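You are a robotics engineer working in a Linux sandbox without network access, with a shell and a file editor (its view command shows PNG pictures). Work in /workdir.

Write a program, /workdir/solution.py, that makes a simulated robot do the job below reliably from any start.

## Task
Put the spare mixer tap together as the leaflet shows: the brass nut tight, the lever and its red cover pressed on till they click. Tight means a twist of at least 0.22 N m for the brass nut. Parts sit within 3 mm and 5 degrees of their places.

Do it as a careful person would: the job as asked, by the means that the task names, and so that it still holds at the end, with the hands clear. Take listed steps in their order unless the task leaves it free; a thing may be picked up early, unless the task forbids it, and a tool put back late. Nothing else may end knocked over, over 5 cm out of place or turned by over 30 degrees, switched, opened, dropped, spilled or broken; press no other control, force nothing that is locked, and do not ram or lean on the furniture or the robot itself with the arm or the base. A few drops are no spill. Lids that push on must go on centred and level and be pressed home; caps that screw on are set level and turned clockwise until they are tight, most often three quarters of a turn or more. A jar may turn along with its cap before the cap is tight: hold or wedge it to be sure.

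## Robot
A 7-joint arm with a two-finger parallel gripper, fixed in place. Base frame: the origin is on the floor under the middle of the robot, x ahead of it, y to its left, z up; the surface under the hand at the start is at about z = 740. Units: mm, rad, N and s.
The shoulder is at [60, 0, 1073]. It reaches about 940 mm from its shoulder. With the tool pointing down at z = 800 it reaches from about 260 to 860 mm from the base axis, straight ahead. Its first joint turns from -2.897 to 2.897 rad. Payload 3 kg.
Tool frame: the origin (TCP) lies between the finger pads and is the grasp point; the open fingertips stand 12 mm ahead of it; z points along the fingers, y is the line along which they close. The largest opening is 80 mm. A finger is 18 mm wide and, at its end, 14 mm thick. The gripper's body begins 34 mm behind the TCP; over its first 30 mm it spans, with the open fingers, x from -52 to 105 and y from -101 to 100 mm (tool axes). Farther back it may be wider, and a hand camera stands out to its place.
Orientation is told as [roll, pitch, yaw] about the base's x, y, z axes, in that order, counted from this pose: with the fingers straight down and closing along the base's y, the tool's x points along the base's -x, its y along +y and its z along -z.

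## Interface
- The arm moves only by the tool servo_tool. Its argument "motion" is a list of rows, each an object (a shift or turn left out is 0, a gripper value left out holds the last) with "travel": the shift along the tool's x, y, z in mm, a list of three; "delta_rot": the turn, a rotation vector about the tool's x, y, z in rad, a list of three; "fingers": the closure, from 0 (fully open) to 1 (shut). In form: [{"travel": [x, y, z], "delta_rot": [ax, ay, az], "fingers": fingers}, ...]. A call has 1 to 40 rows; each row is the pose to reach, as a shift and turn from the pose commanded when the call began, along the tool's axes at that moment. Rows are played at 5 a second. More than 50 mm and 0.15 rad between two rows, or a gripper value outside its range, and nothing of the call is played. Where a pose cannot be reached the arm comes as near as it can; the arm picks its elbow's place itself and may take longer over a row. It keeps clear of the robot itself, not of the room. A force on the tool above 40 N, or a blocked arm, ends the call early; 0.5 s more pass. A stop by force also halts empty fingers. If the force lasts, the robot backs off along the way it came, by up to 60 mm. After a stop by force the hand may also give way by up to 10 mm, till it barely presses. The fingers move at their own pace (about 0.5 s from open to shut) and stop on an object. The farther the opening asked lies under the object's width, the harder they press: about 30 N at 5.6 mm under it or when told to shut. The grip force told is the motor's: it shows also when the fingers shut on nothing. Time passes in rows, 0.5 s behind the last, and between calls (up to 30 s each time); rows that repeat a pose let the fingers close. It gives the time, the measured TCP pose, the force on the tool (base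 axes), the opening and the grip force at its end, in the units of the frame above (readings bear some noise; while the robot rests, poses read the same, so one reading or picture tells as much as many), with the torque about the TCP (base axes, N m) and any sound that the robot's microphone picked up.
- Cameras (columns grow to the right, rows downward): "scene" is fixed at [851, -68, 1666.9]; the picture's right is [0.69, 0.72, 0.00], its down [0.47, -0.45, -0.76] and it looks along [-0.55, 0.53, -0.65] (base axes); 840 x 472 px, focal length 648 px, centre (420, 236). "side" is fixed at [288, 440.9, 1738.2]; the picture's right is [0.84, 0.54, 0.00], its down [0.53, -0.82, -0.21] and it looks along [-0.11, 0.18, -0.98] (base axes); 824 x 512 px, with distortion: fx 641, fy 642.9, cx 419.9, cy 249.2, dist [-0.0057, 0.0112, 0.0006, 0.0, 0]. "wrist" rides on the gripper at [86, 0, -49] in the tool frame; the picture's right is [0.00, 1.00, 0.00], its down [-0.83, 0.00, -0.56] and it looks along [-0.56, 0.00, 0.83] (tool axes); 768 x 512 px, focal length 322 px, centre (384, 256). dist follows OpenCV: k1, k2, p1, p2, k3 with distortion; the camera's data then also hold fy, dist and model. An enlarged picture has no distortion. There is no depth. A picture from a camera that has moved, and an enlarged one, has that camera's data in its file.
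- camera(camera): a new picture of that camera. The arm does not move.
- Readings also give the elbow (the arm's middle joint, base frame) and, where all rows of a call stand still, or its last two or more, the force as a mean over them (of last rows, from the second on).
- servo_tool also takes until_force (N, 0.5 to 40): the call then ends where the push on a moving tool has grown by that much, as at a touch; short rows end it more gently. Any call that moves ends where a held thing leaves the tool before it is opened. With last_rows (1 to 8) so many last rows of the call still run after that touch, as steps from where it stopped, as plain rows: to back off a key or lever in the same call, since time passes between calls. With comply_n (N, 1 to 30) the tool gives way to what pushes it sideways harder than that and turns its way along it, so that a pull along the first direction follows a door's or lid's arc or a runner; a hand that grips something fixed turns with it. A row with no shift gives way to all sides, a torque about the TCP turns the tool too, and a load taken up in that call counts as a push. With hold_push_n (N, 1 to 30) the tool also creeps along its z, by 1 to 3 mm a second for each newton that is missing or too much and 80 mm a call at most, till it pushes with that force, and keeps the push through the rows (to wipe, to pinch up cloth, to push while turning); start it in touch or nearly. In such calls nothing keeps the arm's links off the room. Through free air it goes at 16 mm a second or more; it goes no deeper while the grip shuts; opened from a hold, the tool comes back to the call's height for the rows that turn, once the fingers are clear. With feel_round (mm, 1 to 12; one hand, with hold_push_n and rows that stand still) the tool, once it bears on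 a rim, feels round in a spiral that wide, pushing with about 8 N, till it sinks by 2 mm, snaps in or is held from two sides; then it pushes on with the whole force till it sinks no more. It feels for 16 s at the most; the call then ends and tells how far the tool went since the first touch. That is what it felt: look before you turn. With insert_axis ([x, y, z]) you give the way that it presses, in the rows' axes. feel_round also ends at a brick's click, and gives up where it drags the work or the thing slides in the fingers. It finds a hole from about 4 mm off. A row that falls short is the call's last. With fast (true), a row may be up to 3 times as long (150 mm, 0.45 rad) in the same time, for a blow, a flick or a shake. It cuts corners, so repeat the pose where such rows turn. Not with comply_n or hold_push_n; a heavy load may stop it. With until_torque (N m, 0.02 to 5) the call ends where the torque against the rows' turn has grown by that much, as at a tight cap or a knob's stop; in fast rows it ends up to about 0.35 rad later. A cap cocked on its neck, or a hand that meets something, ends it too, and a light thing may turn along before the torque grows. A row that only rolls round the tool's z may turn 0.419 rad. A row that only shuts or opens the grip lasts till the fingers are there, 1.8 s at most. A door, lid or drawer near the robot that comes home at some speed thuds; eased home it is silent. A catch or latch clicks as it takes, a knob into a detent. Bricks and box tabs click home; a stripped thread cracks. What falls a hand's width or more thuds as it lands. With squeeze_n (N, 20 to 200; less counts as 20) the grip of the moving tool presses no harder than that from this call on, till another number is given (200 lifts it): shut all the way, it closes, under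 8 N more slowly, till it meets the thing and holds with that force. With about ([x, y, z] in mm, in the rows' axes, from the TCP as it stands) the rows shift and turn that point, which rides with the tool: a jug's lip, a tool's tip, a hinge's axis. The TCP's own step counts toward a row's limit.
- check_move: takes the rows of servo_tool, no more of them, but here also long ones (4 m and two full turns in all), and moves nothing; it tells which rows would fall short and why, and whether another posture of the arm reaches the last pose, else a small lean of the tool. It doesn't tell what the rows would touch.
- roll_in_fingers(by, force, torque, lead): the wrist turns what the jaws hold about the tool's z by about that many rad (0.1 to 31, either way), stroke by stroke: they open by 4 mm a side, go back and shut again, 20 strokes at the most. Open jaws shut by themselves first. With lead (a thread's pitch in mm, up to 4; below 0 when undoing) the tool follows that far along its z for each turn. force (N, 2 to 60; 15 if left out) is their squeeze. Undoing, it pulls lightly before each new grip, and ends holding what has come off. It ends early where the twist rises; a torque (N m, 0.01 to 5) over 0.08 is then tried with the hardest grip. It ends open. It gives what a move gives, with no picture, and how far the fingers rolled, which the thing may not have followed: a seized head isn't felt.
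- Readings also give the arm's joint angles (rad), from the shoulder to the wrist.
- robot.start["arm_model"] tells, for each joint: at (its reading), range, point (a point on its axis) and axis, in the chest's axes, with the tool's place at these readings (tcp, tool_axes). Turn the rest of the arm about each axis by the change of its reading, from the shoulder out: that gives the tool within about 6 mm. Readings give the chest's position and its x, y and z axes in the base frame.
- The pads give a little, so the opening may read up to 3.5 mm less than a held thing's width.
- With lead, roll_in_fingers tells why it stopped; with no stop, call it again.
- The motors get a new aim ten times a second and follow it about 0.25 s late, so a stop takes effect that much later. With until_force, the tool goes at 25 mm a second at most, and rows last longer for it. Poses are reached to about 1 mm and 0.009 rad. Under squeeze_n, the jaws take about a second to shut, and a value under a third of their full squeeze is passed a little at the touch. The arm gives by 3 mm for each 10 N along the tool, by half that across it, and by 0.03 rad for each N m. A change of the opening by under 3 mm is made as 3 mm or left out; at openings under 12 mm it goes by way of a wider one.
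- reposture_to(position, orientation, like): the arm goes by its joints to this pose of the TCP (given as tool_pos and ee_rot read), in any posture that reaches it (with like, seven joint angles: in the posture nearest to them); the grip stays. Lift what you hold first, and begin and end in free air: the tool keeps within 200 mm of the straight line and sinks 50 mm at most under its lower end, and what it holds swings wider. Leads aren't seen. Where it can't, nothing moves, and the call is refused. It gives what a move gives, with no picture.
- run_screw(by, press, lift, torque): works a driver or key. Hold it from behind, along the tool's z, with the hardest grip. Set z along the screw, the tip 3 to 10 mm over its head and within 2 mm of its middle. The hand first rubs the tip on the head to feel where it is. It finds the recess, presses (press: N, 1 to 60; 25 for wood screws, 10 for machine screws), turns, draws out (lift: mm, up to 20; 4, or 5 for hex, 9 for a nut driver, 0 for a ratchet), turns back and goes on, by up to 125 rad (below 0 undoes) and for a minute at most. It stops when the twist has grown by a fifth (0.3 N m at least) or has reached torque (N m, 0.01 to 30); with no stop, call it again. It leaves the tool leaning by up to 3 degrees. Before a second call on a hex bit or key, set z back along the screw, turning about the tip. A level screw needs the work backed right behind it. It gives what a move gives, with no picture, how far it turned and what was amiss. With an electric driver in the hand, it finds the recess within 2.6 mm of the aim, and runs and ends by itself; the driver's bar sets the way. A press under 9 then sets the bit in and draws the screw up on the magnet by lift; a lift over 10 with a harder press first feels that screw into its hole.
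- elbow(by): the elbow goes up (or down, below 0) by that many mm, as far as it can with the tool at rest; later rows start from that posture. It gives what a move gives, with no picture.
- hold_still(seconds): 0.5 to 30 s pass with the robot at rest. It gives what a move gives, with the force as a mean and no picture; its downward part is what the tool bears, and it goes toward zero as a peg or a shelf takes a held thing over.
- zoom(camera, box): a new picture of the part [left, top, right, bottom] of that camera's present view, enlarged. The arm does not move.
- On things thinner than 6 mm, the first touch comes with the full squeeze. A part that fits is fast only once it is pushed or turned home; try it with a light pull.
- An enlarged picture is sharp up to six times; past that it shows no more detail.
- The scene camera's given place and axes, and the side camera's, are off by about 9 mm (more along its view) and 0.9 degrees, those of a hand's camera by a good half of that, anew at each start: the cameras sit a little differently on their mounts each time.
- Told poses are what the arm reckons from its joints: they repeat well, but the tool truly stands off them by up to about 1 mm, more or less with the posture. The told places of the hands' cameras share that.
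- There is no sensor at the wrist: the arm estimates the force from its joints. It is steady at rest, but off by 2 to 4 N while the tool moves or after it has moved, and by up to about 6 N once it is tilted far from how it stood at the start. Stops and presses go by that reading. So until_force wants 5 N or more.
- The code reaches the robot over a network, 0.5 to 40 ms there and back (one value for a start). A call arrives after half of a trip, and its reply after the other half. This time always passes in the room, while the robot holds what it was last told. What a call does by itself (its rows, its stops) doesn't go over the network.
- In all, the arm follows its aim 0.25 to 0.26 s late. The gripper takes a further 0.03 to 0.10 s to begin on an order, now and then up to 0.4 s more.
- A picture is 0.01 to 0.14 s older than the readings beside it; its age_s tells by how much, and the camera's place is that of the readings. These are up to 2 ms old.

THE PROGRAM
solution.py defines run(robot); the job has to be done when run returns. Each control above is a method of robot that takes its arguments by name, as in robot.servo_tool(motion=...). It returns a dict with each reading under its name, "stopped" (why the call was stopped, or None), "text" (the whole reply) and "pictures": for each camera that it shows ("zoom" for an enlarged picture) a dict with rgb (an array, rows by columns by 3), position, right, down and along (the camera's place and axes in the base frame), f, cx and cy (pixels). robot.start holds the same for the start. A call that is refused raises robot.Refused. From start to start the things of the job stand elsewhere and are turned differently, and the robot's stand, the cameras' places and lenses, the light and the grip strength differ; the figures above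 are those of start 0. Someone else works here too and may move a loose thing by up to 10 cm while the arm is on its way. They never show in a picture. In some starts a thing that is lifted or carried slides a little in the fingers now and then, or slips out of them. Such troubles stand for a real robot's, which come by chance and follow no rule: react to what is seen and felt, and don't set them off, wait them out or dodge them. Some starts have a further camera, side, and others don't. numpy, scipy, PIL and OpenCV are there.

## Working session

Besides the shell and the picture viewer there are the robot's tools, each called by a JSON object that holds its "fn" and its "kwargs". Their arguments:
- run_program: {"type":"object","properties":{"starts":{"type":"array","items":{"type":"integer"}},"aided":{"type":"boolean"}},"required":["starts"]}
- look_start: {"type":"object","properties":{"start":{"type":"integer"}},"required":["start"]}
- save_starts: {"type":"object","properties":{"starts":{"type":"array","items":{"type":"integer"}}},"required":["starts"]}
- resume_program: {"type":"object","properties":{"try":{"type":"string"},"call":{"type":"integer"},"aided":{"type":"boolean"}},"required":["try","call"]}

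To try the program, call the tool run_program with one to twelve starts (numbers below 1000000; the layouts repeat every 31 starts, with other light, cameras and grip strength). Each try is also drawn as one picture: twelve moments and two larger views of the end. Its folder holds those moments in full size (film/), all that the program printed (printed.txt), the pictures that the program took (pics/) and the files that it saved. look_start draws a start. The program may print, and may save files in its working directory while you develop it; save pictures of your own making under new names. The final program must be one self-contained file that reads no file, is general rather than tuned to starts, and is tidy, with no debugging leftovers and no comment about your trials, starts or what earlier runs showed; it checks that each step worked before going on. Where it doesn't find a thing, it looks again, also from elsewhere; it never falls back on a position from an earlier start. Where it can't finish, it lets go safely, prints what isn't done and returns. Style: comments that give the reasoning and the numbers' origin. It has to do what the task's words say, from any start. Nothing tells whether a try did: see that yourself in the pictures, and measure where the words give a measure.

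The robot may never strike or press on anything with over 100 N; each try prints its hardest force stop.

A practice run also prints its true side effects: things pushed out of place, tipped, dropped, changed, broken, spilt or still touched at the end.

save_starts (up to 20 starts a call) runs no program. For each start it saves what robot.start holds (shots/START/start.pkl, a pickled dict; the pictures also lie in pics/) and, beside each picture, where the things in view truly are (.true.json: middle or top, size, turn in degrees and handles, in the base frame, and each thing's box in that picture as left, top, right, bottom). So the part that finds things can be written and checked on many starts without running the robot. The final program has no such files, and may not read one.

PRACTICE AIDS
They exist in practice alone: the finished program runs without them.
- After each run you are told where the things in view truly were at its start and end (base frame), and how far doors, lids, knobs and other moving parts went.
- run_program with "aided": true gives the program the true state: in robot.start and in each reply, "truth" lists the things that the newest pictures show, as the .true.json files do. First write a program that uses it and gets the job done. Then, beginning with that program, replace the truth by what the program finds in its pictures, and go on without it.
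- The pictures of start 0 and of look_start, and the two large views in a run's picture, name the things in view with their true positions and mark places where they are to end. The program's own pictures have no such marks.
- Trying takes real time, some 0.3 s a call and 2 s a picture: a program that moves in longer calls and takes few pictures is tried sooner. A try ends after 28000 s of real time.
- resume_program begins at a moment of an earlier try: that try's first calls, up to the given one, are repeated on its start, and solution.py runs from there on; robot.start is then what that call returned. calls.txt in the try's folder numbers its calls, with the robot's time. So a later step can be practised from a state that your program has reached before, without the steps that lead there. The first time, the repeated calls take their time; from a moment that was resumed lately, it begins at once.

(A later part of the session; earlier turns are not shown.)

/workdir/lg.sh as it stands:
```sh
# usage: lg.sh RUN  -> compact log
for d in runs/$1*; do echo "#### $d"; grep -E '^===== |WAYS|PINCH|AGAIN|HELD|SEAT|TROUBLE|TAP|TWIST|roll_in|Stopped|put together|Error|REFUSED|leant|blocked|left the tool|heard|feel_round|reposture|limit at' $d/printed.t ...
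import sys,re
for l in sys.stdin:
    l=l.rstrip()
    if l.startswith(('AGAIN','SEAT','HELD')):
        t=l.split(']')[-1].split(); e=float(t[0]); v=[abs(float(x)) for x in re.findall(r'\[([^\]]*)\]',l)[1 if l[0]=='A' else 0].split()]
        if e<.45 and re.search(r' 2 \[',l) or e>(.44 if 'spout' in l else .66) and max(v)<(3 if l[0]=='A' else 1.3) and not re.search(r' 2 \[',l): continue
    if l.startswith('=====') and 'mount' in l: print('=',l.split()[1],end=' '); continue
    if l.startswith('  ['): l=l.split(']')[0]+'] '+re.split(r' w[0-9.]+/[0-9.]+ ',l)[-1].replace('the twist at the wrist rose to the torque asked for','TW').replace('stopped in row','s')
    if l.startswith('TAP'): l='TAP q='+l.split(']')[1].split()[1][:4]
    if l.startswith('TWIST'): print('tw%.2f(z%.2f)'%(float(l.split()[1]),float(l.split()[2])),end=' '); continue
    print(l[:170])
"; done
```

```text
truly, at the start (base frame, mm): base seal middle [285.0, 604.0, 762.0], turned -55.0 degrees; plinth ring middle [591.0, 466.0, 747.0], turned -125.0 degrees; slip ring middle [358.0, 656.0, 762.0], turned -55.0 degrees; swivel spout middle [300.0, 847.0, 760.0], turned -135.0 degrees; slip ring middle [432.0, 708.0, 762.0], turned -55.0 degrees; tap cartridge middle [690.0, 270.0, 774.0], turned 14.0 degrees; dome cover middle [408.0, 335.0, 758.0], turned -34.0 degrees; brass nut middle [553.0, 573.0, 748.0], turned 130.0 degrees; spare tap lever middle [752.0, 358.0, 758.0], turned -5.0 degrees; screw cover middle [432.0, 260.0, 746.0], turned -38.0 degrees; rail knob middle [165.0, 723.0, 752.0], turned -45.0 degrees; rail knob middle [122.0, 766.0, 752.0], turned -45.0 degrees; tap parts board middle [332.0, 693.0, 766.0], turned -55.0 degrees
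truly, at the end (base frame, mm): base seal middle [285.0, 604.0, 762.0], turned -55.0 degrees; plinth ring middle [591.0, 466.0, 747.0], turned -125.0 degrees; slip ring middle [358.0, 656.0, 762.0], turned -55.0 degrees; swivel spout middle [300.0, 847.0, 760.0], turned -135.0 degrees; slip ring middle [432.0, 708.0, 762.0], turned -55.0 degrees; tap cartridge middle [690.0, 270.0, 774.0], turned 14.0 degrees; dome cover middle [408.0, 335.0, 758.0], turned -34.0 degrees; brass nut middle [553.0, 573.0, 748.0], turned 130.0 degrees; spare tap lever middle [752.0, 358.0, 758.0], turned -5.0 degrees; screw cover middle [432.0, 260.0, 746.0], turned -38.0 degrees; tap parts board middle [332.0, 693.0, 766.0], turned -55.0 degrees; tap leaflet middle [684.0, 712.0, 873.0], turned -45.0 degrees; rail knob middle [165.0, 723.0, 752.0], turned -45.0 degrees; cutlery pot middle [207.0, 814.0, 787.0], turned -45.0 degrees
  [1] t4.0 16  [154.5 598.9 1080.0] [0.004 0.001 1.412] F[0.0 -1.2 0.2] T[-0.1 -0.23 0.07] w79.9/0.0 
      miss [-0.49  0.39  0.  ] [-0.36  4.11 -1.41]
  [2] pic
  [3] t6.2 8  [188.1 416.4 1079.7] [-0.007 -0.002 1.279] F[0.3 -0.2 0.1] T[0.01 -0.16 0.06] w79.9/0.1 
      miss [ 0.87 -0.4  -0.28] [-0.12 -7.28  5.59]
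  [4] pic
  [5] t8.2 7  [322.1 347.6 1079.8] [0.005 0.0 0.921] F[0.1 1.9 2.7] T[-0.26 -0.15 0.06] w79.9/0.1 
      miss [-0.22 -0.02 -0.25] [ 3.02  3.98 -2.4 ]
  [6] pic
  [7] t10.4 8  [448.0 514.6 1080.1] [0.0 -0.002 0.923] F[0.1 2.4 0.7] T[-0.35 -0.14 0.1] w79.9/0.1 
      miss [-0.88 -0.54 -0.01] [ 1.6  -1.21 -0.4 ]
  [8] pic
  [9] t13.1 11  [425.8 236.4 1081.0] [-0.002 -0.003 0.578] F[0.1 1.3 -0.2] T[-0.2 -0.19 0.01] w79.9/0.0 
      miss [0.29 0.05 0.86] [-0.04 -3.61  4.59]
  [10] pic
  [11] t15.5 9  [609.7 253.7 1080.4] [-0.002 0.004 0.431] F[0.4 -0.8 -0.7] T[-0.07 -0.11 0.14] w79.9/0.2 
      miss [ 0.45 -0.62  0.32] [-3.49  2.79 -2.4 ]
  [12] pic
  [13] t20.2 19  [460.7 494.5 914.5] [0.002 -0.002 -0.714] F[-0.4 -0.4 1.5] T[-0.09 -0.06 0.14] w79.9/0.1 
      miss [-0.28  0.11 -0.59] [ 0.21 -2.82 -2.47]
  [14] pic
  [15] t24.0 16  [461.3 494.3 915.0] [-0.002 -0.002 0.888] F[0.1 -0.5 0.8] T[0.07 0.02 0.22] w79.9/0.0 
      miss [ 0.23 -0.1  -0.14] [ 0.29 -2.81 -0.47]
  [16] pic
  [17] t27.8 16  [461.0 494.9 915.9] [0.0 -0.002 2.494] F[1.6 0.7 -0.8] T[-0.1 0.1 -0.06] w79.9/0.0 
      miss [-0.06  0.48  0.76] [1.21 1.59 5.53]
  [18] pic
  [19] t29.2 3  [461.0 494.9 915.9] [0.0 -0.002 2.494] F[1.6 0.7 -0.8] T[-0.11 0.11 -0.09] w56.1/0.0 
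  [20] pic
TAP [459.22 486.9  740.11] -0.7853977239091571 0.8066507088792922 [-3.69  1.59 -5.62]
FOUND slip ring False (np.float64(1.29), array([433.12, 708.6 , 759.99]), 0.0)
FOUND slip ring False (np.float64(1.26), array([359.52, 656.81, 760.28]), 0.0)
FOUND base seal False (np.float64(1.27), array([285.97, 605.09, 759.66]), 0.0)
FOUND dome cover False (np.float64(1.1), array([409.1 , 335.24, 739.52]), 0.0)
FOUND cartridge False (np.float64(1.07), array([692.2, 270.4, 739.5]), 0.0)

start 107: the program ran to its end; ended at 642 s after 318 calls; force stops 0; side effects: none; picture: runs/027_start107/film.png
truly, at the start (base frame, mm): base seal middle [565.0, 104.0, 762.0], turned -93.0 degrees; plinth ring middle [732.0, -129.0, 747.0], turned 90.0 degrees; slip ring middle [655.0, 100.0, 762.0], turned -93.0 degrees; swivel spout middle [699.0, 236.0, 779.0], turned -145.0 degrees; slip ring middle [745.0, 95.0, 762.0], turned -93.0 degrees; tap cartridge middle [603.0, -301.0, 774.0], turned -113.0 degrees; dome cover middle [751.0, -1.0, 758.0], turned 87.0 degrees; brass nut middle [693.0, -292.0, 748.0], turned -61.0 degrees; spare tap lever middle [902.0, -251.0, 758.0], turned 153.0 degrees; screw cover middle [511.0, -120.0, 746.0], turned 170.0 degrees; tap parts board middle [657.0, 145.0, 766.0], turned -93.0 degrees
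truly, at the end (base frame, mm): base seal middle [618.0, -31.0, 755.0], turned -113.0 degrees; plinth ring middle [617.0, -30.0, 764.0], turned 94.0 degrees; slip ring middle [619.0, -30.0, 774.0], turned 128.0 degrees; swivel spout middle [618.0, 44.0, 819.0], turned -90.0 degrees; slip ring middle [618.0, -29.0, 835.0], turned -135.0 degrees; tap cartridge middle [618.0, -30.0, 859.0], turned -86.0 degrees; dome cover middle [618.0, -30.0, 856.0], turned 114.0 degrees; brass nut middle [618.0, -30.0, 855.0], turned -62.0 degrees; spare tap lever middle [618.0, 7.0, 894.0], turned -89.0 degrees; screw cover middle [618.0, -31.0, 908.0], turned 175.0 degrees; tap parts board middle [657.0, 145.0, 766.0], turned -93.0 degrees; tap leaflet middle [927.0, 40.0, 873.0], turned -89.0 degrees
==============================================================================================================================================================================================================================================================================================================================================================================================================================================================================================================================================================================================================================================================================================================================================================================================================================================================================================================================================================================================================================================================================================================================================================================================================================================================================================================================================================================================================================================================================================================================================================================================================================================================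=====================================================================================================================================================================================================================================================================================================================================================================================================================================================================================================================================================================================================================================================================================================================================================================================================================================================================================================================================

start 108: the program ran to its end; ended at 624 s after 307 calls; force stops 0; side effects: none; picture: runs/027_start108/film.png
truly, at the start (base frame, mm): base seal middle [433.0, 482.0, 762.0], turned -43.0 degrees; plinth ring middle [699.0, 257.0, 747.0], turned 125.0 degrees; slip ring middle [494.0, 548.0, 762.0], turned -43.0 degrees; swivel spout middle [428.0, 331.0, 771.0], turned -65.0 degrees; slip ring middle [556.0, 614.0, 762.0], turned -43.0 degrees; tap cartridge middle [632.0, 471.0, 774.0], turned -133.0 degrees; dome cover middle [611.0, 133.0, 758.0], turned -101.0 degrees; brass nut middle [719.0, 378.0, 748.0], turned -67.0 degrees; spare tap lever middle [842.0, 205.0, 758.0], turned 52.0 degrees; screw cover middle [721.0, 465.0, 746.0], turned -46.0 degrees; rail knob middle [271.0, 617.0, 752.0], turned -45.0 degrees; tap parts board middle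 [461.0, 579.0, 766.0], turned -43.0 degrees; rail knob middle [228.0, 660.0, 752.0], turned -45.0 degrees; cutlery pot middle [317.0, 706.0, 787.0], turned -45.0 degrees
truly, at the end (base frame, mm): base seal middle [564.0, 380.0, 754.0], turned -58.0 degrees; plinth ring middle [564.0, 380.0, 764.0], turned 139.0 degrees; slip ring middle [564.0, 380.0, 774.0], turned -68.0 degrees; swivel spout middle [512.0, 432.0, 819.0], turned -44.0 degrees; slip ring middle [564.0, 381.0, 835.0], turned -58.0 degrees; tap cartridge middle [564.0, 380.0, 859.0], turned 65.0 degrees; dome cover middle [564.0, 381.0, 856.0], turned -80.0 degrees; brass nut middle [564.0, 380.0, 855.0], turned -85.0 degrees; spare tap lever middle [537.0, 406.0, 895.0], turned -44.0 degrees; screw cover middle [564.0, 380.0, 908.0], turned -42.0 degrees; tap parts board middle [461.0, 579.0, 766.0], turned -43.0 degrees; tap leaflet middle [790.0, 606.0, 873.0], turned -45.0 degrees
=================================================================================================================================================================================================================================================================================================================================================================================================================================================================================================================================================================================================================================================================================================================================================================================================================================================================================================================================================================================================================================================================================================================================================================================================================================================================================================================================================================================================================================================================================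==================================================================================================================================================================================================================================================================================================================================================================================================================================================================================================================================================================================================================================================================================================================================================================================================================================================================================================================================================================================================================================================================================================================

start 124: the program ran to its end; ended at 1244 s after 591 calls; force stops 0; side effects: none; picture: runs/027_start124/film.png
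truly, at the start (base frame, mm): base seal middle [57.0, 570.0, 762.0], turned 3.0 degrees; plinth ring middle [447.0, 564.0, 747.0], turned 13.0 degrees; slip ring middle [52.0, 660.0, 762.0], turned 3.0 degrees; swivel spout middle [201.0, 659.0, 775.0], turned 82.0 degrees; slip ring middle [47.0, 750.0, 762.0], turned 3.0 degrees; tap cartridge middle [467.0, 688.0, 774.0], turned -149.0 degrees; dome cover middle [374.0, 662.0, 758.0], turned -22.0 degrees; brass nut middle [212.0, 482.0, 748.0], turned -83.0 degrees; spare tap lever middle [368.0, 798.0, 758.0], turned 177.0 degrees; screw cover middle [343.0, 595.0, 746.0], turned -159.0 degrees
truly, at the end (base frame, mm): base seal middle [230.0, 618.0, 755.0], turned -8.0 degrees; plinth ring middle [230.0, 618.0, 764.0], turned -131.0 degrees; slip ring middle [231.0, 618.0, 774.0], turned -13.0 degrees; swivel spout middle [156.0, 618.0, 819.0], turned 0.0 degrees; slip ring middle [230.0, 618.0, 835.0], turned -8.0 degrees; tap cartridge middle [229.0, 618.0, 859.0], turned -135.0 degrees; dome cover middle [229.0, 618.0, 856.0], turned -15.0 degrees; spare tap lever middle [192.0, 617.0, 895.0], turned 1.0 degrees; screw cover middle [229.0, 618.0, 908.0], turned -147.0 degrees; tap parts board middle [7.0, 658.0, 766.0], turned 3.0 degrees; tap leaflet middle [230.0, 937.0, 873.0], turned 0.0 degrees
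================================================================================================================================================================================================================================================================================================================================================================================================================================================================================================================================================================================================================================================================================================================================================================================================================================================================================================================================================================================================================================================================================================================================================================================================================================================================================================================================================================================================================================================================================================================================================================================================================================================================================================================================================================================================================================================================================================================================================================================================================================================================================================================================================================================================================================================================================================================================================================================================================================================================================================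===================================================================================================

start 125: the program ran to its end; ended at 666 s after 328 calls; force stops 0; side effects: none; picture: runs/027_start125/film.png
truly, at the start (base frame, mm): base seal middle [25.0, 580.0, 762.0], turned 5.0 degrees; plinth ring middle [135.0, 499.0, 747.0], turned -152.0 degrees; slip ring middle [17.0, 670.0, 762.0], turned 5.0 degrees; swivel spout middle [-139.0, 532.0, 760.0], turned 121.0 degrees; slip ring middle [9.0, 759.0, 762.0], turned 5.0 degrees; tap cartridge middle [433.0, 586.0, 774.0], turned 60.0 degrees; dome cover middle [276.0, 702.0, 758.0], turned 78.0 degrees; brass nut middle [158.0, 723.0, 748.0], turned -100.0 degrees; spare tap lever middle [405.0, 734.0, 758.0], turned -143.0 degrees; screw cover middle [230.0, 783.0, 746.0], turned 113.0 degrees
truly, at the end (base frame, mm): base seal middle [180.0, 618.0, 754.0], turned -25.0 degrees; plinth ring middle [180.0, 618.0, 764.0], turned -155.0 degrees; slip ring middle [180.0, 618.0, 774.0], turned -14.0 degrees; swivel spout middle [106.0, 618.0, 819.0], turned 0.0 degrees; slip ring middle [180.0, 618.0, 835.0], turned -14.0 degrees; tap cartridge middle [180.0, 618.0, 859.0], turned 79.0 degrees; dome cover middle [180.0, 618.0, 856.0], turned 82.0 degrees; brass nut middle [180.0, 618.0, 855.0], turned -130.0 degrees; spare tap lever middle [142.0, 617.0, 895.0], turned 1.0 degrees; screw cover middle [180.0, 618.0, 908.0], turned 117.0 degrees; tap parts board middle [-28.0, 666.0, 766.0], turned 5.0 degrees; tap leaflet middle [195.0, 933.0, 873.0], turned 0.0 degrees
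================================================================================================================================================================================================================================================================================================================================================================================================================================================================================================================================================================================================================================================================================================================================================================================================================================================================================================================================================================================================================================================================================================================================================================================================================================================================================================================================================================================================================================================================================================================================================================================================================================================================================================================================================================================================================================================================================================================================================================================================================================================================================================================================================================================================================================================================================================================================================================================================================================================================================================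===================================================================================================

start 126: the program ran to its end; ended at 687 s after 341 calls; force stops 0; side effects: none; picture: runs/027_start126/film.png
truly, at the start (base frame, mm): base seal middle [39.0, 625.0, 762.0], turned 19.0 degrees; plinth ring middle [166.0, 794.0, 747.0], turned 112.0 degrees; slip ring middle [10.0, 710.0, 762.0], turned 19.0 degrees; swivel spout middle [-130.0, 570.0, 760.0], turned 125.0 degrees; slip ring middle [-18.0, 795.0, 762.0], turned 19.0 degrees; tap cartridge middle [336.0, 552.0, 774.0], turned 68.0 degrees; dome cover middle [435.0, 619.0, 758.0], turned 8.0 degrees; brass nut middle [153.0, 561.0, 748.0], turned -114.0 degrees; spare tap lever middle [427.0, 729.0, 758.0], turned -125.0 degrees; screw cover middle [322.0, 739.0, 746.0], turned 76.0 degrees
truly, at the end (base frame, mm): base seal middle [179.0, 668.0, 754.0], turned 0.0 degrees; plinth ring middle [180.0, 668.0, 764.0], turned 113.0 degrees; slip ring middle [181.0, 668.0, 774.0], turned 1.0 degrees; swivel spout middle [106.0, 668.0, 819.0], turned 0.0 degrees; slip ring middle [180.0, 668.0, 835.0], turned 0.0 degrees; tap cartridge middle [180.0, 668.0, 859.0], turned 88.0 degrees; dome cover middle [180.0, 668.0, 856.0], turned 28.0 degrees; brass nut middle [180.0, 668.0, 855.0], turned -133.0 degrees; spare tap lever middle [143.0, 667.0, 895.0], turned 1.0 degrees; screw cover middle [180.0, 668.0, 908.0], turned 87.0 degrees; tap parts board middle [-33.0, 696.0, 766.0], turned 19.0 degrees; tap leaflet middle [273.0, 978.0, 873.0], turned -2.0 degrees
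================================================================================================================================================================================================================================================================================================================================================================================================================================================================================================================================================================================================================================================================================================================================================================================================================================================================================================================================================================================================================================================================================================================================================================================================================================================================================================================================================================================================================================================================================================================================================================================================================================================================================================================================================================================================================================================================================================================================================================================================================================================================================================================================================================================================================================================================================================================================================================================================================================================================================================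===================================================================================================

start 127: the program ran to its end; ended at 620 s after 287 calls; force stops 0; side effects: none; picture: runs/027_start127/film.png
truly, at the start (base frame, mm): base seal middle [478.0, 79.0, 762.0], turned -102.0 degrees; plinth ring middle [659.0, -356.0, 747.0], turned 169.0 degrees; slip ring middle [566.0, 60.0, 762.0], turned -102.0 degrees; swivel spout middle [568.0, 152.0, 797.0], turned 168.0 degrees; slip ring middle [654.0, 42.0, 762.0], turned -102.0 degrees; tap cartridge middle [413.0, -131.0, 774.0], turned -37.0 degrees; dome cover middle [508.0, -83.0, 758.0], turned 38.0 degrees; brass nut middle [591.0, -271.0, 748.0], turned -61.0 degrees; spare tap lever middle [441.0, -343.0, 758.0], turned -101.0 degrees; screw cover middle [535.0, -207.0, 746.0], turned -78.0 degrees
truly, at the end (base frame, mm): base seal middle [618.0, -130.0, 754.0], turned 152.0 degrees; plinth ring middle [618.0, -130.0, 764.0], turned -174.0 degrees; slip ring middle [618.0, -130.0, 835.0], turned -122.0 degrees; swivel spout middle [618.0, -56.0, 819.0], turned -90.0 degrees; slip ring middle [618.0, -130.0, 774.0], turned 125.0 degrees; dome cover middle [618.0, -130.0, 856.0], turned 32.0 degrees; brass nut middle [618.0, -130.0, 855.0], turned -49.0 degrees; spare tap lever middle [618.0, -93.0, 895.0], turned -89.0 degrees; screw cover middle [618.0, -130.0, 908.0], turned -69.0 degrees; tap leaflet middle [908.0, -137.0, 873.0], turned -85.0 degrees; tap parts board middle [575.0, 105.0, 766.0], turned -102.0 degrees
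================================================================================================================================================================================================================================================================================================================================================================================================================================================================================================================================================================================================================================================================================================================================================================================================================================================================================================================================================================================================================================================================================================================================================================================================================================================================================================================================================================================================================================================================================================================================================================================================================================================================================================================================================================================================================================================================================================================================================================================================================================================================================================================================================================================================================================================================================================================================================================================================================================================================================================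===================================================================================================
```

```bash
cd /workdir; sh lg.sh 027 | cut -c1-175; tail -3 runs/027_start106/printed.txt; cat runs/027_start106/calls.txt | tail -2; free -m; cat /sys/fs/cgroup/memory.events 2>/dev/null; cat /sys/fs/cgroup/memory.max /sys/fs/cgroup/memory.peak 2>/dev/null
```

```text
#### runs/027_start103
TAP q=0.81
= 0 ===== 1 plinth ring [455.88 502.87 740.11] [ 0.39  0.   14.06] 74.5
  [51] s 5: the held thing left the tool; the commanded pose is now the measured one
TROUBLE the plinth ring slipped in the fingers
WAYS plinth ring [(np.float64(0.79), 0.0, [477.0, 663.0, 746.0]), (np.float64(0.79), 0.0, [477.0, 663.0, 746.0]), (np.float64(0.29), 3.08, [477.0, 663.0, 745.0])]
= 1 TROUBLE the arm doesn't get to where it has to
= 1 TROUBLE the arm doesn't get to where it has to
= 1 TROUBLE the arm doesn't get to where it has to
= 1 TROUBLE the arm doesn't get to where it has to
= 1 TROUBLE the arm doesn't get to where it has to
= 1 TROUBLE the arm doesn't get to where it has to
= 1 TROUBLE the arm doesn't get to where it has to
Stopped: the arm doesn't get to where it has to. Not done: plinth ring, slip ring, spout, slip ring, cartridge, brass nut, dome cover, lever, red cover.
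#### runs/027_start104
TAP q=0.78
= 0   [36] heard: thud
SEAT base seal 1 [0.41 0.2  0.19] [-0.01  0.19 -0.  ] 0.41 0.8873239159584045
= 1 = 2 SEAT slip ring 1 [0.01 0.32 0.33] [-0.17  0.21  0.  ] 0.62 0.23536139726638794
SEAT slip ring 2 [0.01 0.22 0.77] [-0.16  0.08 -0.  ] 0.6 0.34665876626968384
SEAT slip ring 2 [-0.24  0.07  2.37] [-0.72  0.62 -0.05] 0.64 0.34930774569511414
SEAT slip ring 2 [-0.2   0.11  2.04] [-0.69  0.57  0.01] 0.63 0.3486751914024353
SEAT slip ring 2 [-0.15  0.16  1.68] [-0.61  0.53  0.  ] 0.63 0.3517313003540039
===== 3 red cover [618.31 157.15 740.1 ] [ 0. -0. 13.] 33.8
= 3 = 4 = 5 SEAT cartridge 1 [-0.27 -0.04  0.46] [-0.2   0.07  0.  ] 0.66 0.4958763122558594
= 6   [166] fingers rolled: 17.977 | strokes: 7
  [171] fingers rolled: 1.484 | strokes: 3 | stopped: TW
tw0.78(z0.10) = 7 = 8 AGAIN lever [762.66 349.3  740.05] [3.1  1.6  0.05] [-0.    0.    0.02] 0.04 0.0
TROUBLE the lever isn't where it was
TROUBLE the arm doesn't get to where it has to
WAYS lever [(0.69, 0.01, [788.0, 275.0, 758.0]), (0.69, 0.01, [788.0, 275.0, 758.0])]
===== 8 lever [725.24  74.23 740.  ] [ 0.38 -0.05 19.06] 59
= 8   [278] heard: snap | s 14: FORCE
SEAT lever 2 [0.17 0.08 0.18] [-0.14 -0.19  0.09] 0.67 0.8850892186164856
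= 9   [299] heard: snap | s 13: FORCE
The tap is put together.
#### runs/027_start105
TAP q=0.78
= 0   [39] heard: thud
= 1 AGAIN plinth ring [333.99 429.8  739.97] [ 3.95 -3.91 -0.03] [0. 0. 0.] 0.1 0.0
TROUBLE the plinth ring isn't where it was
WAYS plinth ring [(np.float64(0.76), 0.0, [370.0, 387.0, 746.0]), (np.float64(0.76), 0.0, [370.0, 387.0, 746.0])]
= 1 = 2 ===== 3 spout [371.75 317.33 767.46] [-63.23  -5.02  42.03] 35.6
===== 3 spout [360.77 466.25 746.66] [ 0.37 -1.37 54.49] 71
AGAIN spout [368.44 318.66 764.53] [-3.03  1.44  0.24] [-0.04 -0.01 -0.01] 0.57 0.9743964076042175
===== 3 lever [228.25 450.82 740.  ] [ 0.  0. 19.] 59
===== 3 red cover [536.67 427.07 740.  ] [ 0.09  0.69 17.4 ] 33.8
= 3 AGAIN spout [354.25 464.27 748.22] [-5.48 -1.89  1.56] [ 0.02 -0.05 -0.  ] 0.68 0.9432395696640015
TROUBLE the spout lies 7 mm from where it was
= 3 = 4 = 5 = 6   [231] fingers rolled: 17.977 | strokes: 7
  [238] fingers rolled: 1.239 | strokes: 3 | stopped: TW
tw0.41(z0.22) = 7 = 8   [311] heard: snap | s 14: FORCE
SEAT lever 2 [ 0.07  0.01 -0.01] [-0.11  0.09  0.16] 0.7 0.8856313228607178
= 9   [335] heard: snap | s 15: FORCE
The tap is put together.
#### runs/027_start106
TAP q=0.80
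#### runs/027_start107
TAP q=0.78
= 0   [38] heard: thud
= 1 = 2 SEAT slip ring 1 [0.21 0.4  0.35] [0.1  0.38 0.  ] 0.65 0.38959670066833496
===== 3 lever [ 503.78 -407.86  741.63] [-0.23 -0.23 28.43] 59
AGAIN lever [ 868.44 -234.48  740.27] [ 1.1  -2.87  0.27] [ 0.    0.   -0.02] 0.61 0.8754799962043762
= 3 = 4 = 5 SEAT cartridge 1 [ 0.06 -0.25  0.5 ] [ 0.3   0.34 -0.  ] 0.64 0.5287690758705139
= 6   [166] fingers rolled: 17.994 | strokes: 7
  [172] fingers rolled: 1.1 | strokes: 3 | stopped: TW
tw0.45(z0.06) = 7 = 8 AGAIN lever [ 506.16 -408.99  740.23] [ 2.25 -0.61  0.23] [-0.   -0.   -0.03] 0.47 0.604386031627655
  [246] heard: snap | s 13: FORCE
SEAT lever 2 [ 0.3  -0.36  0.27] [-0.08  0.03  9.87] 0.7 0.8877807855606079
  [255] heard: pop
  [256] heard: snap
PINCH lever True
= 9 TROUBLE the fingers didn't get hold of the red cover
WAYS red cover [(0.86, 0.01, [476.0, -162.0, 747.0]), (0.86, 0.01, [476.0, -162.0, 747.0]), (np.float64(0.76), 3.13, [476.0, -162.0, 745.0]), (np.float64(0.46), 1.86, [47
= 9   [314] the tool went since the first touch: [0.3 -1.4 -3.4] | s 2: it sank and bears again or is held from two sides; the commanded pose is now the measured one
  [315] heard: snap | s 11: FORCE
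The tap is put together.
#### runs/027_start108
TAP q=0.82
= 0 = 1 = 2 ===== 3 red cover [699.99  -4.27 740.07] [ 0.1   0.37 14.1 ] 33.8
===== 3 lever [618.64 264.92 740.  ] [ 0.89 -0.51 20.53] 59
= 3 = 4 = 5   [150] s 5: the held thing left the tool; the commanded pose is now the measured one
TROUBLE the cartridge slipped in the fingers
WAYS cartridge [(0.83, 0.0, [637.0, 472.0, 774.0]), (0.83, 0.0, [637.0, 472.0, 774.0])]
= 5 HELD cartridge [ 0.64 -0.06  3.01] [-0.07  0.94 -0.  ] 0.86
= 6   [203] fingers rolled: 17.977 | strokes: 7
  [207] fingers rolled: 1.117 | strokes: 3 | stopped: TW
tw0.53(z-0.06) = 7 = 8   [280] heard: snap | s 14: FORCE
SEAT lever 2 [-0.19 -0.16  0.14] [-0.1  -0.19  0.45] 0.74 0.8801102638244629
= 9   [304] heard: snap | s 15: FORCE
The tap is put together.
#### runs/027_start124
TAP q=0.77
===== 0 spout [428.61 471.9  746.66] [-0.38 -0.05 41.06] 71
= 0 = 1 = 2 ===== 3 red cover [568.7  388.36 740.1 ] [-0. -0. 13.] 33.8
===== 3 lever [ 60.53 403.03 740.  ] [-0.   -0.02 40.97] 23.6
AGAIN lever [330.67 800.46 740.01] [2.94 2.01 0.01] [-0.   -0.    0.04] 0.65 0.9125775098800659
===== 3 cartridge [377.3 555.8 740. ] [ 0.39  0.   48.06] 39.1
TROUBLE the cartridge slipped in the fingers
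= 3 = 4 = 5 AGAIN cartridge [474.87 347.17 740.28] [ 3.35 -1.63  0.28] [-0.  0. -0.] 0.82 0.7444403171539307
= 6   [209] fingers rolled: 17.977 | strokes: 7
  [215] fingers rolled: 2.845 | strokes: 4 | stopped: TW
tw0.48(z0.07) = 7 = 8   [275] heard: thud | s 10: the held thing left the tool; the commanded pose is now the measured one
TROUBLE the lever slipped in the fingers
WAYS lever [(np.float64(0.68), 2.78, [-24.0, 370.0, 755.0]), (np.float64(0.66), 2.77, [-24.0, 370.0, 755.0])]
===== 8 lever [261.58 451.48 775.89] [ 0.27 -2.08 -3.91] 59
WAYS lever [(0.65, 2.77, [227.0, 384.0, 756.0])]
===== 8 lever [235.3  409.38 775.84] [ 0.27  2.08 -2.91] 59
WAYS lever [(np.float64(0.85), 2.77, [161.0, 419.0, 756.0]), (np.float64(0.61), 2.85, [162.0, 420.0, 756.0])]
===== 8 lever [259.75 451.4  767.87] [-0.   -2.1   0.09] 59
  [371] s 3: the held thing left the tool; the commanded pose is now the measured one
TROUBLE the lever slipped in the fingers
WAYS lever [(np.float64(0.8), 3.1, [152.0, 420.0, 754.0]), (np.float64(0.8), 3.1, [152.0, 420.0, 754.0])]
===== 8 lever [262.63 451.21 777.06] [-0.04  0.33 -0.43] 59
TROUBLE the arm doesn't get to where it has to
WAYS lever [(np.float64(0.78), 3.11, [220.0, 418.0, 755.0]), (np.float64(0.78), 3.11, [220.0, 418.0, 755.0])]
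===== 8 lever [282.41 427.72 771.08] [-0.48 -0.37 -7.01] 59
WAYS lever [(0.7, 2.76, [280.0, 348.0, 756.0]), (0.7, 2.76, [280.0, 348.0, 756.0])]
===== 8 lever [326.72 387.54 780.5 ] [-0.   -0.39  1.94] 59
WAYS lever [(np.float64(0.54), 1.55, [290.0, 404.0, 756.0])]
===== 8 lever [375.68 377.33 751.38] [0.84 3.14 5.76] 59
WAYS lever [(np.float64(0.67), 0.01, [333.0, 382.0, 757.0]), (np.float64(0.67), 0.01, [333.0, 382.0, 757.0])]
= 8 HELD lever [2.02 0.14 1.  ] [ 0.15 -4.22 -0.6 ] 0.34
HELD lever [6.38 0.04 8.72] [-0.11 12.7  -2.13] 0.6
HELD lever [ 0.52  0.01 -0.86] [ 0.08  0.38 -0.1 ] 0.5
HELD lever [ 1.34 -0.21 -1.  ] [ 0.35 -1.07 -0.07] 0.54
TROUBLE the lever doesn't show in the fingers as it should
= 8   [565] heard: snap | s 15: FORCE
SEAT lever 2 [-0.3   0.07 -0.21] [0.01 0.06 0.37] 0.72 0.8785651922225952
= 9   [588] heard: snap | s 12: FORCE
The tap is put together.
#### runs/027_start125
TAP q=0.78
= 0 HELD base seal [-0.64  0.25  3.2 ] [-4.9  -2.26 -0.01] 0.88
SEAT base seal 1 [-0.18 -0.29 -0.58] [ 0.2  -0.15 -0.  ] 0.2 0.08291056752204895
SEAT base seal 2 [-0.35  0.51 74.22] [10.61 -5.05  0.29] 0.5 0.8541877269744873
SEAT base seal 2 [ 0.25 -0.19 68.67] [-9.08 -4.42  0.42] 0.87 0.8663686513900757
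SEAT base seal 2 [ 0.24 -0.22 68.42] [-9.41 -4.39  0.3 ] 0.87 0.8582110404968262
SEAT base seal 2 [ 0.24 -0.21 68.29] [-9.39 -4.39  0.03] 0.87 0.8547030687332153
SEAT base seal 2 [ 0.25 -0.19 68.16] [-9.34 -4.39 -0.24] 0.88 0.8502767086029053
= 1 = 2 ===== 3 spout [ 11.49 422.12 769.25] [-70.31  -4.98  45.8 ] 35.6
===== 3 spout [-156.38  418.32  748.63] [ 0.54 -2.03 59.91] 71
===== 3 brass nut [192.   440.66 740.1 ] [ 0. -0. 13.] 65.7
===== 3 red cover [360.9  448.4  740.07] [ 0.1   0.37 14.1 ] 33.8
= 3 = 4 = 5 SEAT cartridge 1 [-0.15  0.11  0.47] [-0.36  0.08  0.  ] 0.65 0.5140209197998047
= 6   [218] fingers rolled: 17.977 | strokes: 7
  [223] fingers rolled: 1.117 | strokes: 3 | stopped: TW
tw0.43(z0.01) = 7 = 8 AGAIN lever [374.41 712.41 739.95] [ 0.65  1.82 -0.05] [-0.  0. -0.] 0.61 0.851637065410614
  [299] heard: snap | s 14: FORCE
SEAT lever 2 [-0.15 -0.    0.22] [-0.13 -0.01  0.4 ] 0.7 0.8670458793640137
= 9   [325] heard: snap | s 12: FORCE
The tap is put together.
#### runs/027_start126
TAP q=0.83
= 0   [37] heard: thud
===== 1 plinth ring [259.83 436.42 740.11] [ 0.27  0.27 14.06] 74.5
= 1 = 2 ===== 3 spout [-21.67 437.33 767.79] [-63.23  -5.02  42.03] 35.6
===== 3 spout [-189.04  423.63  746.66] [-0.18 -1.4  60.49] 71
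===== 3 slip ring [230.35 427.3  742.11] [ 0.19  0.34 12.06] 72.2
===== 3 red cover [473.18 462.26 740.1 ] [-0. -0. 13.] 33.8
= 3 = 4 = 5 = 6   [217] fingers rolled: 17.802 | strokes: 7
  [223] fingers rolled: 1.466 | strokes: 3 | stopped: TW
tw0.58(z-0.05) = 7 = 8   [312] heard: snap | s 17: FORCE
SEAT lever 2 [ 0.08 -0.23  0.11] [ 0.   -0.08  0.8 ] 0.76 0.86309814453125
= 9   [338] heard: snap | s 14: FORCE
The tap is put together.
#### runs/027_start127
TAP q=0.81
= 0 SEAT base seal 1 [-0.23  0.25 -0.51] [-0.08 -0.22 -0.  ] 0.21 0.13012315332889557
SEAT base seal 2 [ 0.33 -0.43 69.25] [-8.8  -0.34  0.36] 0.85 0.8996790051460266
SEAT base seal 2 [ 0.35 -0.43 69.12] [-8.77 -0.35  0.11] 0.85 0.8955434560775757
SEAT base seal 2 [ 0.36 -0.43 68.99] [-8.75 -0.35  0.05] 0.85 0.8906095027923584
SEAT base seal 2 [ 0.37 -0.43 68.87] [-8.72 -0.35 -0.02] 0.85 0.886044979095459
SEAT base seal 2 [ 0.39 -0.43 68.73] [-8.68 -0.35  0.06] 0.85 0.8802615404129028
= 1 = 2 ===== 3 slip ring [ 557.59 -402.5   740.1 ] [-0. -0. 13.] 72.2
===== 3 red cover [ 416.4  -531.58  740.1 ] [-0. -0. 13.] 33.8
= 3 = 4 = 5 = 6   [181] fingers rolled: 17.994 | strokes: 7
  [188] fingers rolled: 2.88 | strokes: 6 | stopped: TW
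tw0.54(z-0.14) = 7 = 8   [261] heard: snap | s 12: FORCE
SEAT lever 2 [ 0.37 -0.12  0.54] [0.3  0.16 0.76] 0.7 0.8406962156295776
= 9   [284] heard: snap | s 14: FORCE
The tap is put together.
#### runs/027_start93
TAP q=0.62
===== 0 spout [427.57 472.62 746.66] [-0.38 -0.05 41.06] 71
AGAIN spout [210.65 736.88 741.6 ] [-1.57 -5.28  1.77] [0.02 0.   0.01] 0.72 0.8010733127593994
= 0 AGAIN base seal [ 54.52 570.1  759.91] [-1.72 -3.38 -0.09] [ 0.  0. -0.] 0.47 0.843185305595398
TROUBLE the fingers didn't get hold of the base seal
WAYS base seal [(0.91, 0.01, [56.0, 572.0, 759.0]), (0.91, 0.01, [56.0, 572.0, 759.0]), (0.91, 0.0, [56.0, 572.0, 758.0]), (0.91, 0.0, [56.0, 572.0, 758.0]), (0.46, 0.05,
= 0 AGAIN base seal [ 54.9  569.3  759.95] [-1.31 -2.8  -0.05] [ 0.  0. -0.] 0.44 0.8257567286491394
TROUBLE the fingers didn't get hold of the base seal
WAYS base seal [(0.91, 0.01, [56.0, 572.0, 759.0]), (0.91, 0.0, [56.0, 572.0, 758.0]), (0.91, 0.0, [56.0, 572.0, 758.0]), (0.9, 0.01, [56.0, 572.0, 759.0]), (0.45, 0.05, 
= 0 AGAIN base seal [ 54.11 570.33 759.9 ] [-2.1  -1.72 -0.1 ] [ 0. -0. -0.] 0.45 0.8356534242630005
TROUBLE the fingers didn't get hold of the base seal
WAYS base seal [(0.91, 0.01, [56.0, 572.0, 759.0]), (0.91, 0.0, [56.0, 573.0, 758.0]), (0.91, 0.0, [56.0, 573.0, 758.0]), (0.91, 0.01, [56.0, 572.0, 759.0]), (0.45, 0.05,
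= 0 AGAIN base seal [ 55.48 569.   759.97] [-0.8  -3.17 -0.03] [0. 0. 0.] 0.44 0.8244853019714355
TROUBLE the fingers didn't get hold of the base seal
WAYS base seal [(0.91, 0.01, [56.0, 572.0, 759.0]), (0.91, 0.01, [56.0, 572.0, 759.0]), (0.91, 0.0, [56.0, 572.0, 758.0]), (0.91, 0.0, [56.0, 572.0, 758.0]), (0.91, 0.01,
= 0 AGAIN base seal [ 56.46 570.95 759.91] [ 0.28 -1.13 -0.09] [-0. -0.  0.] 0.41 0.9020586013793945
TROUBLE the fingers didn't get hold of the base seal
WAYS base seal [(0.91, 0.01, [56.0, 572.0, 759.0]), (0.91, 0.0, [56.0, 572.0, 758.0]), (0.91, 0.0, [56.0, 572.0, 758.0]), (0.91, 0.01, [56.0, 572.0, 759.0]), (0.44, 0.06,
= 0 AGAIN base seal [ 56.3  568.95 759.9 ] [ 0.07 -3.16 -0.1 ] [0. 0. 0.] 0.44 0.8301305174827576
TROUBLE the fingers didn't get hold of the base seal
WAYS base seal [(0.91, 0.01, [56.0, 572.0, 759.0]), (0.91, 0.01, [56.0, 572.0, 758.0]), (0.91, 0.01, [56.0, 572.0, 758.0]), (0.91, 0.01, [56.0, 572.0, 759.0]), (0.91, 0.0
= 0 AGAIN base seal [ 56.7 570.8 759.9] [ 0.34 -1.25 -0.1 ] [-0. -0.  0.] 0.41 0.923865556716919
TROUBLE the fingers didn't get hold of the base seal
WAYS base seal [(0.91, 0.01, [56.0, 572.0, 759.0]), (0.91, 0.0, [56.0, 572.0, 758.0]), (0.91, 0.0, [56.0, 572.0, 758.0]), (0.91, 0.01, [56.0, 572.0, 759.0]), (0.9, 0.01, 
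= 0 AGAIN base seal [ 56.64 569.72 759.86] [ 0.47 -2.41 -0.14] [-0.  0.  0.] 0.48 0.8316856026649475
TROUBLE the fingers didn't get hold of the base seal
Stopped: the fingers didn't get hold of the base seal. Not done: base seal, plinth ring, slip ring, spout, slip ring, cartridge, brass nut, dome cover, lever, red cover.
#### runs/027_start99
TAP q=0.81
= 0 HELD base seal [-1.31 -0.45 -0.09] [ 1.12  0.16 -0.  ] 0.91
===== 1 spout [ 94.13 431.85 746.66] [-0.64  0.37 41.24] 71
= 1 = 2 ===== 3 cartridge [476.67 431.71 740.  ] [ 0.38  0.05 48.06] 39.1
===== 3 red cover [587.09 363.01 740.02] [ 0.02  0.01 15.97] 33.8
= 3 = 4 = 5 = 6   [189] fingers rolled: 17.977 | strokes: 7
  [193] fingers rolled: 3.054 | strokes: 4 | stopped: TW
tw0.56(z-0.07) = 7 = 8   [271] heard: snap | s 16: FORCE
SEAT lever 2 [ 0.41 -0.36 -0.06] [-0.06 -0.17  0.23] 0.74 0.8787693977355957
= 9   [295] heard: snap | s 13: FORCE
The tap is put together.
FOUND base seal False (np.float64(1.27), array([285.97, 605.09, 759.66]), 0.0)
FOUND dome cover False (np.float64(1.1), array([409.1 , 335.24, 739.52]), 0.0)
FOUND cartridge False (np.float64(1.07), array([692.2, 270.4, 739.5]), 0.0)
19 29.2 s servo_tool
20 29.2 s zoom
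               total        used        free      shared  buff/cache   available
Mem:            3984         371        3341          13         498        3612
Swap:              0           0           0
```

```bash
cd /workdir; grep -n -m1 -B22 "arm doesn't get" runs/027_start103/printed.txt | cut -c1-330; echo; grep -n -m1 -B14 "arm doesn't get" runs/027_start104/printed.txt | cut -c1-330; echo;  grep -n -m1 -B14 "arm doesn't get" runs/027_start124/printed.txt | cut -c1-330
```

```text
129-FOUND spout False (np.float64(1.17), array([ -0.28, 707.38, 761.2 ]), 0.35)
130-FOUND lever False (np.float64(1.14), array([280.82, 513.19, 739.89]), 0.0)
131-FOUND plinth ring False (np.float64(1.24), array([476.15, 661.97, 739.98]), 0.0)
132-FOUND brass nut False (np.float64(1.17), array([599.76, 562.56, 739.6 ]), 0.0)
133-FOUND red cover False (np.float64(1.21), array([199.64, 837.17, 739.63]), 0.0)
134-  [66] t153.4 19  [542.8 487.5 1079.4] [-0.002 0.003 0.794] F[1.1 -0.5 2.9] T[0.03 0.19 0.0] w79.8/0.1 
135-      miss [-0.11 -1.31 -0.7 ] [-3.54  0.68  1.09]
136-  [67] pic
137-  [68] t156.2 11  [293.7 646.7 1080.6] [0.0 0.0 1.222] F[1.1 -1.5 1.8] T[0.12 0.23 -0.05] w79.8/0.1 
138-      miss [0.6  0.94 0.53] [ 0.    0.   -4.24]
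139-  [69] pic
140-WAYS plinth ring [(np.float64(0.79), 0.0, [477.0, 663.0, 746.0]), (np.float64(0.79), 0.0, [477.0, 663.0, 746.0]), (np.float64(0.29), 3.08, [477.0, 663.0, 745.0])]
141-===== 1 plinth ring mount [ 0.   0.  14.5] 74.5
142-  [70] t164.0 17  [464.2 661.6 1079.9] [0.004 -0.003 1.066] F[0.2 -1.6 2.6] T[0.2 0.17 0.03] w75.0/0.1 out of reach approached as far as the arm can: row 6 (row 6: the arm is stretched; short by 5.0 mm and 0.0 rad)
143-      miss [-14.03  -1.05 265.35] [4.57 2.03 8.16]
144-  [71] t164.9 elbow by=400 [463.6 661.6 1080.7] [0.004 -0.002 1.066] F[1.5 -1.7 2.5] T[0.23 0.24 0.11] w75.0/0.1 out of reach approached as far as the arm can: row 1
145-  [72] t165.7 11  [466.1 660.8 1079.7] [0.004 -0.003 1.066] F[1.9 -0.4 2.3] T[0.04 0.15 -0.1] w75.0/0.0 out of reach approached as far as the arm can: row 1 (row 1: the arm is stretched; short by 13.0 mm and 0.0 rad)
146-      miss [-12.13  -1.85 265.15] [4.57 2.03 8.16]
147-  [73] t166.5 elbow by=400 [466.0 660.5 1079.9] [0.004 -0.003 1.066] F[1.2 -0.6 1.6] T[0.02 0.28 0.04] w75.0/0.1 out of reach approached as far as the arm can: row 1
148-  [74] t167.3 11  [467.1 660.1 1079.8] [0.004 -0.003 1.066] F[1.1 -0.2 2.6] T[-0.01 0.15 0.0] w75.0/0.0 out of reach approached as far as the arm can: row 1 (row 1: the arm is stretched; short by 12.0 mm and 0.0 rad)
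149-      miss [-11.13  -2.55 265.25] [4.57 2.03 8.16]
150-  [75] t168.2 elbow by=400 [466.9 660.1 1079.9] [0.004 -0.003 1.066] F[-0.5 -0.8 3.3] T[0.03 -0.19 0.13] w75.0/0.1 out of reach approached as far as the arm can: row 1
151:TROUBLE the arm doesn't get to where it has to

431-  [226] t466.4 15  [759.7 349.7 817.6] [0.004 0.0 1.084] F[-2.9 -0.7 0.6] T[0.0 -0.34 0.02] w59.3/0.1 
432-      miss [-0.07  1.01 -0.59] [ 1.87  3.54 -1.9 ]
433-  [227] pic
434-AGAIN lever [762.66 349.3  740.05] [3.1  1.6  0.05] [-0.    0.    0.02] 0.04 0.0
435-TROUBLE the lever isn't where it was
436-  [228] t468.8 19  [758.3 348.3 1059.5] [0.004 0.0 1.084] F[-0.8 -0.3 -1.6] T[0.07 0.12 0.22] w80.1/0.2 out of reach approached as far as the arm can: row 8 (row 8: the arm is stretched; short by 12.0 mm and 0.0 rad)
437-      miss [108.69 206.56 -20.7 ] [  3.26   2.53 849.63]
438-  [229] t469.6 elbow by=400 [758.0 348.1 1059.2] [0.004 0.0 1.084] F[-1.8 -1.4 -0.6] T[0.18 -0.1 0.21] w80.1/0.1 out of reach approached as far as the arm can: row 1
439-  [230] t470.4 11  [757.2 348.2 1064.2] [0.004 -0.002 1.084] F[-0.9 -0.9 0.5] T[0.12 0.18 0.1] w80.1/0.1 out of reach approached as far as the arm can: row 1 (row 1: the arm is stretched; short by 16.0 mm and 0.0 rad)
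440-      miss [107.59 206.46 -16.  ] [  4.52   0.9  849.63]
441-  [231] t471.3 elbow by=400 [757.1 348.1 1064.7] [0.002 -0.002 1.084] F[-0.1 -1.4 -0.3] T[0.1 0.05 0.2] w80.1/0.2 out of reach approached as far as the arm can: row 1
442-  [232] t472.0 11  [755.7 346.6 1071.2] [0.002 -0.002 1.084] F[-0.3 -1.1 -0.6] T[0.09 -0.01 -0.01] w80.1/0.1 out of reach approached as far as the arm can: row 1 (row 1: the arm is stretched; short by 9.0 mm and 0.0 rad)
443-      miss [106.09 204.86  -9.  ] [  2.89  -0.37 849.63]
444-  [233] t473.1 elbow by=400 [755.6 346.5 1071.5] [0.002 -0.002 1.084] F[-0.2 -1.1 -0.6] T[0.11 0.0 -0.02] w80.1/0.1 out of reach approached as far as the arm can: row 1
445:TROUBLE the arm doesn't get to where it has to

730-  [399] t851.9 2 until_force=6.0 [173.0 385.8 772.4] [-0.054 -0.531 -2.742] F[-0.4 -1.2 -1.9] T[-0.1 -0.04 0.09] w59.1/0.1 
731-      miss [ 0.8  -0.16  0.37] [-2.04 -2.63  3.46]
732-  [400] t853.2 3 squeeze_n=60 [172.9 385.7 772.3] [-0.054 -0.531 -2.742] F[0.4 -1.5 -1.6] T[-0.07 -0.02 0.03] w43.2/36.8 
733-  [401] t855.1 7 until_force=20 [172.1 385.5 788.3] [-0.052 -0.53 -2.742] F[1.2 -0.3 -3.1] T[-0.09 0.13 0.09] w43.2/37.3 
734-      miss [-0.8 -0.2  0. ] [-1.2  -1.59  1.01]
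735-  [402] t859.2 32  [209.4 410.1 851.1] [0.707 -0.237 2.264] F[1.1 -0.7 -2.2] T[-0.19 0.04 0.1] w41.7/36.6 out of reach approached as far as the arm can: row 18 (row 18: joint 1 2 at its end (1 is at the shoulder); short by 5.0 mm and 0.105 rad)
736-      miss [-53.45 -40.73  48.52] [1372.87  464.27 1072.57]
737-  [403] t860.0 elbow by=400 [209.4 410.1 851.1] [0.707 -0.239 2.264] F[1.3 -0.6 -2.4] T[-0.2 0.06 0.11] w41.7/37.4 out of reach approached as far as the arm can: row 1
738-  [404] t861.0 22  [211.3 410.2 851.5] [0.717 -0.208 2.22] F[0.8 -1.2 -2.8] T[-0.1 0.06 0.1] w41.7/36.8 out of reach approached as far as the arm can: row 2 (row 2: joint 1 2 at its end (1 is at the shoulder); short by 4.0 mm and 0.087 rad)
739-      miss [-51.55 -40.63  48.92] [1345.56  440.03 1034.83]
740-  [405] t861.8 elbow by=400 [211.3 410.2 851.5] [0.717 -0.208 2.22] F[0.6 -1.4 -2.8] T[-0.08 0.05 0.09] w41.7/36.3 out of reach approached as far as the arm can: row 1
741-  [406] t862.7 22  [213.2 410.4 852.3] [0.737 -0.18 2.183] F[2.5 -0.2 -3.7] T[-0.21 0.33 0.11] w41.7/36.9 out of reach approached as far as the arm can: row 2 (row 2: joint 1 2 at its end (1 is at the shoulder); short by 4.0 mm and 0.105 rad)
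742-      miss [-49.65 -40.43  49.72] [1317.95  431.79  996.3 ]
743-  [407] t863.5 elbow by=400 [213.2 410.4 852.3] [0.737 -0.18 2.183] F[2.4 -0.2 -3.5] T[-0.2 0.29 0.11] w41.7/37.3 out of reach approached as far as the arm can: row 1
744:TROUBLE the arm doesn't get to where it has to
```

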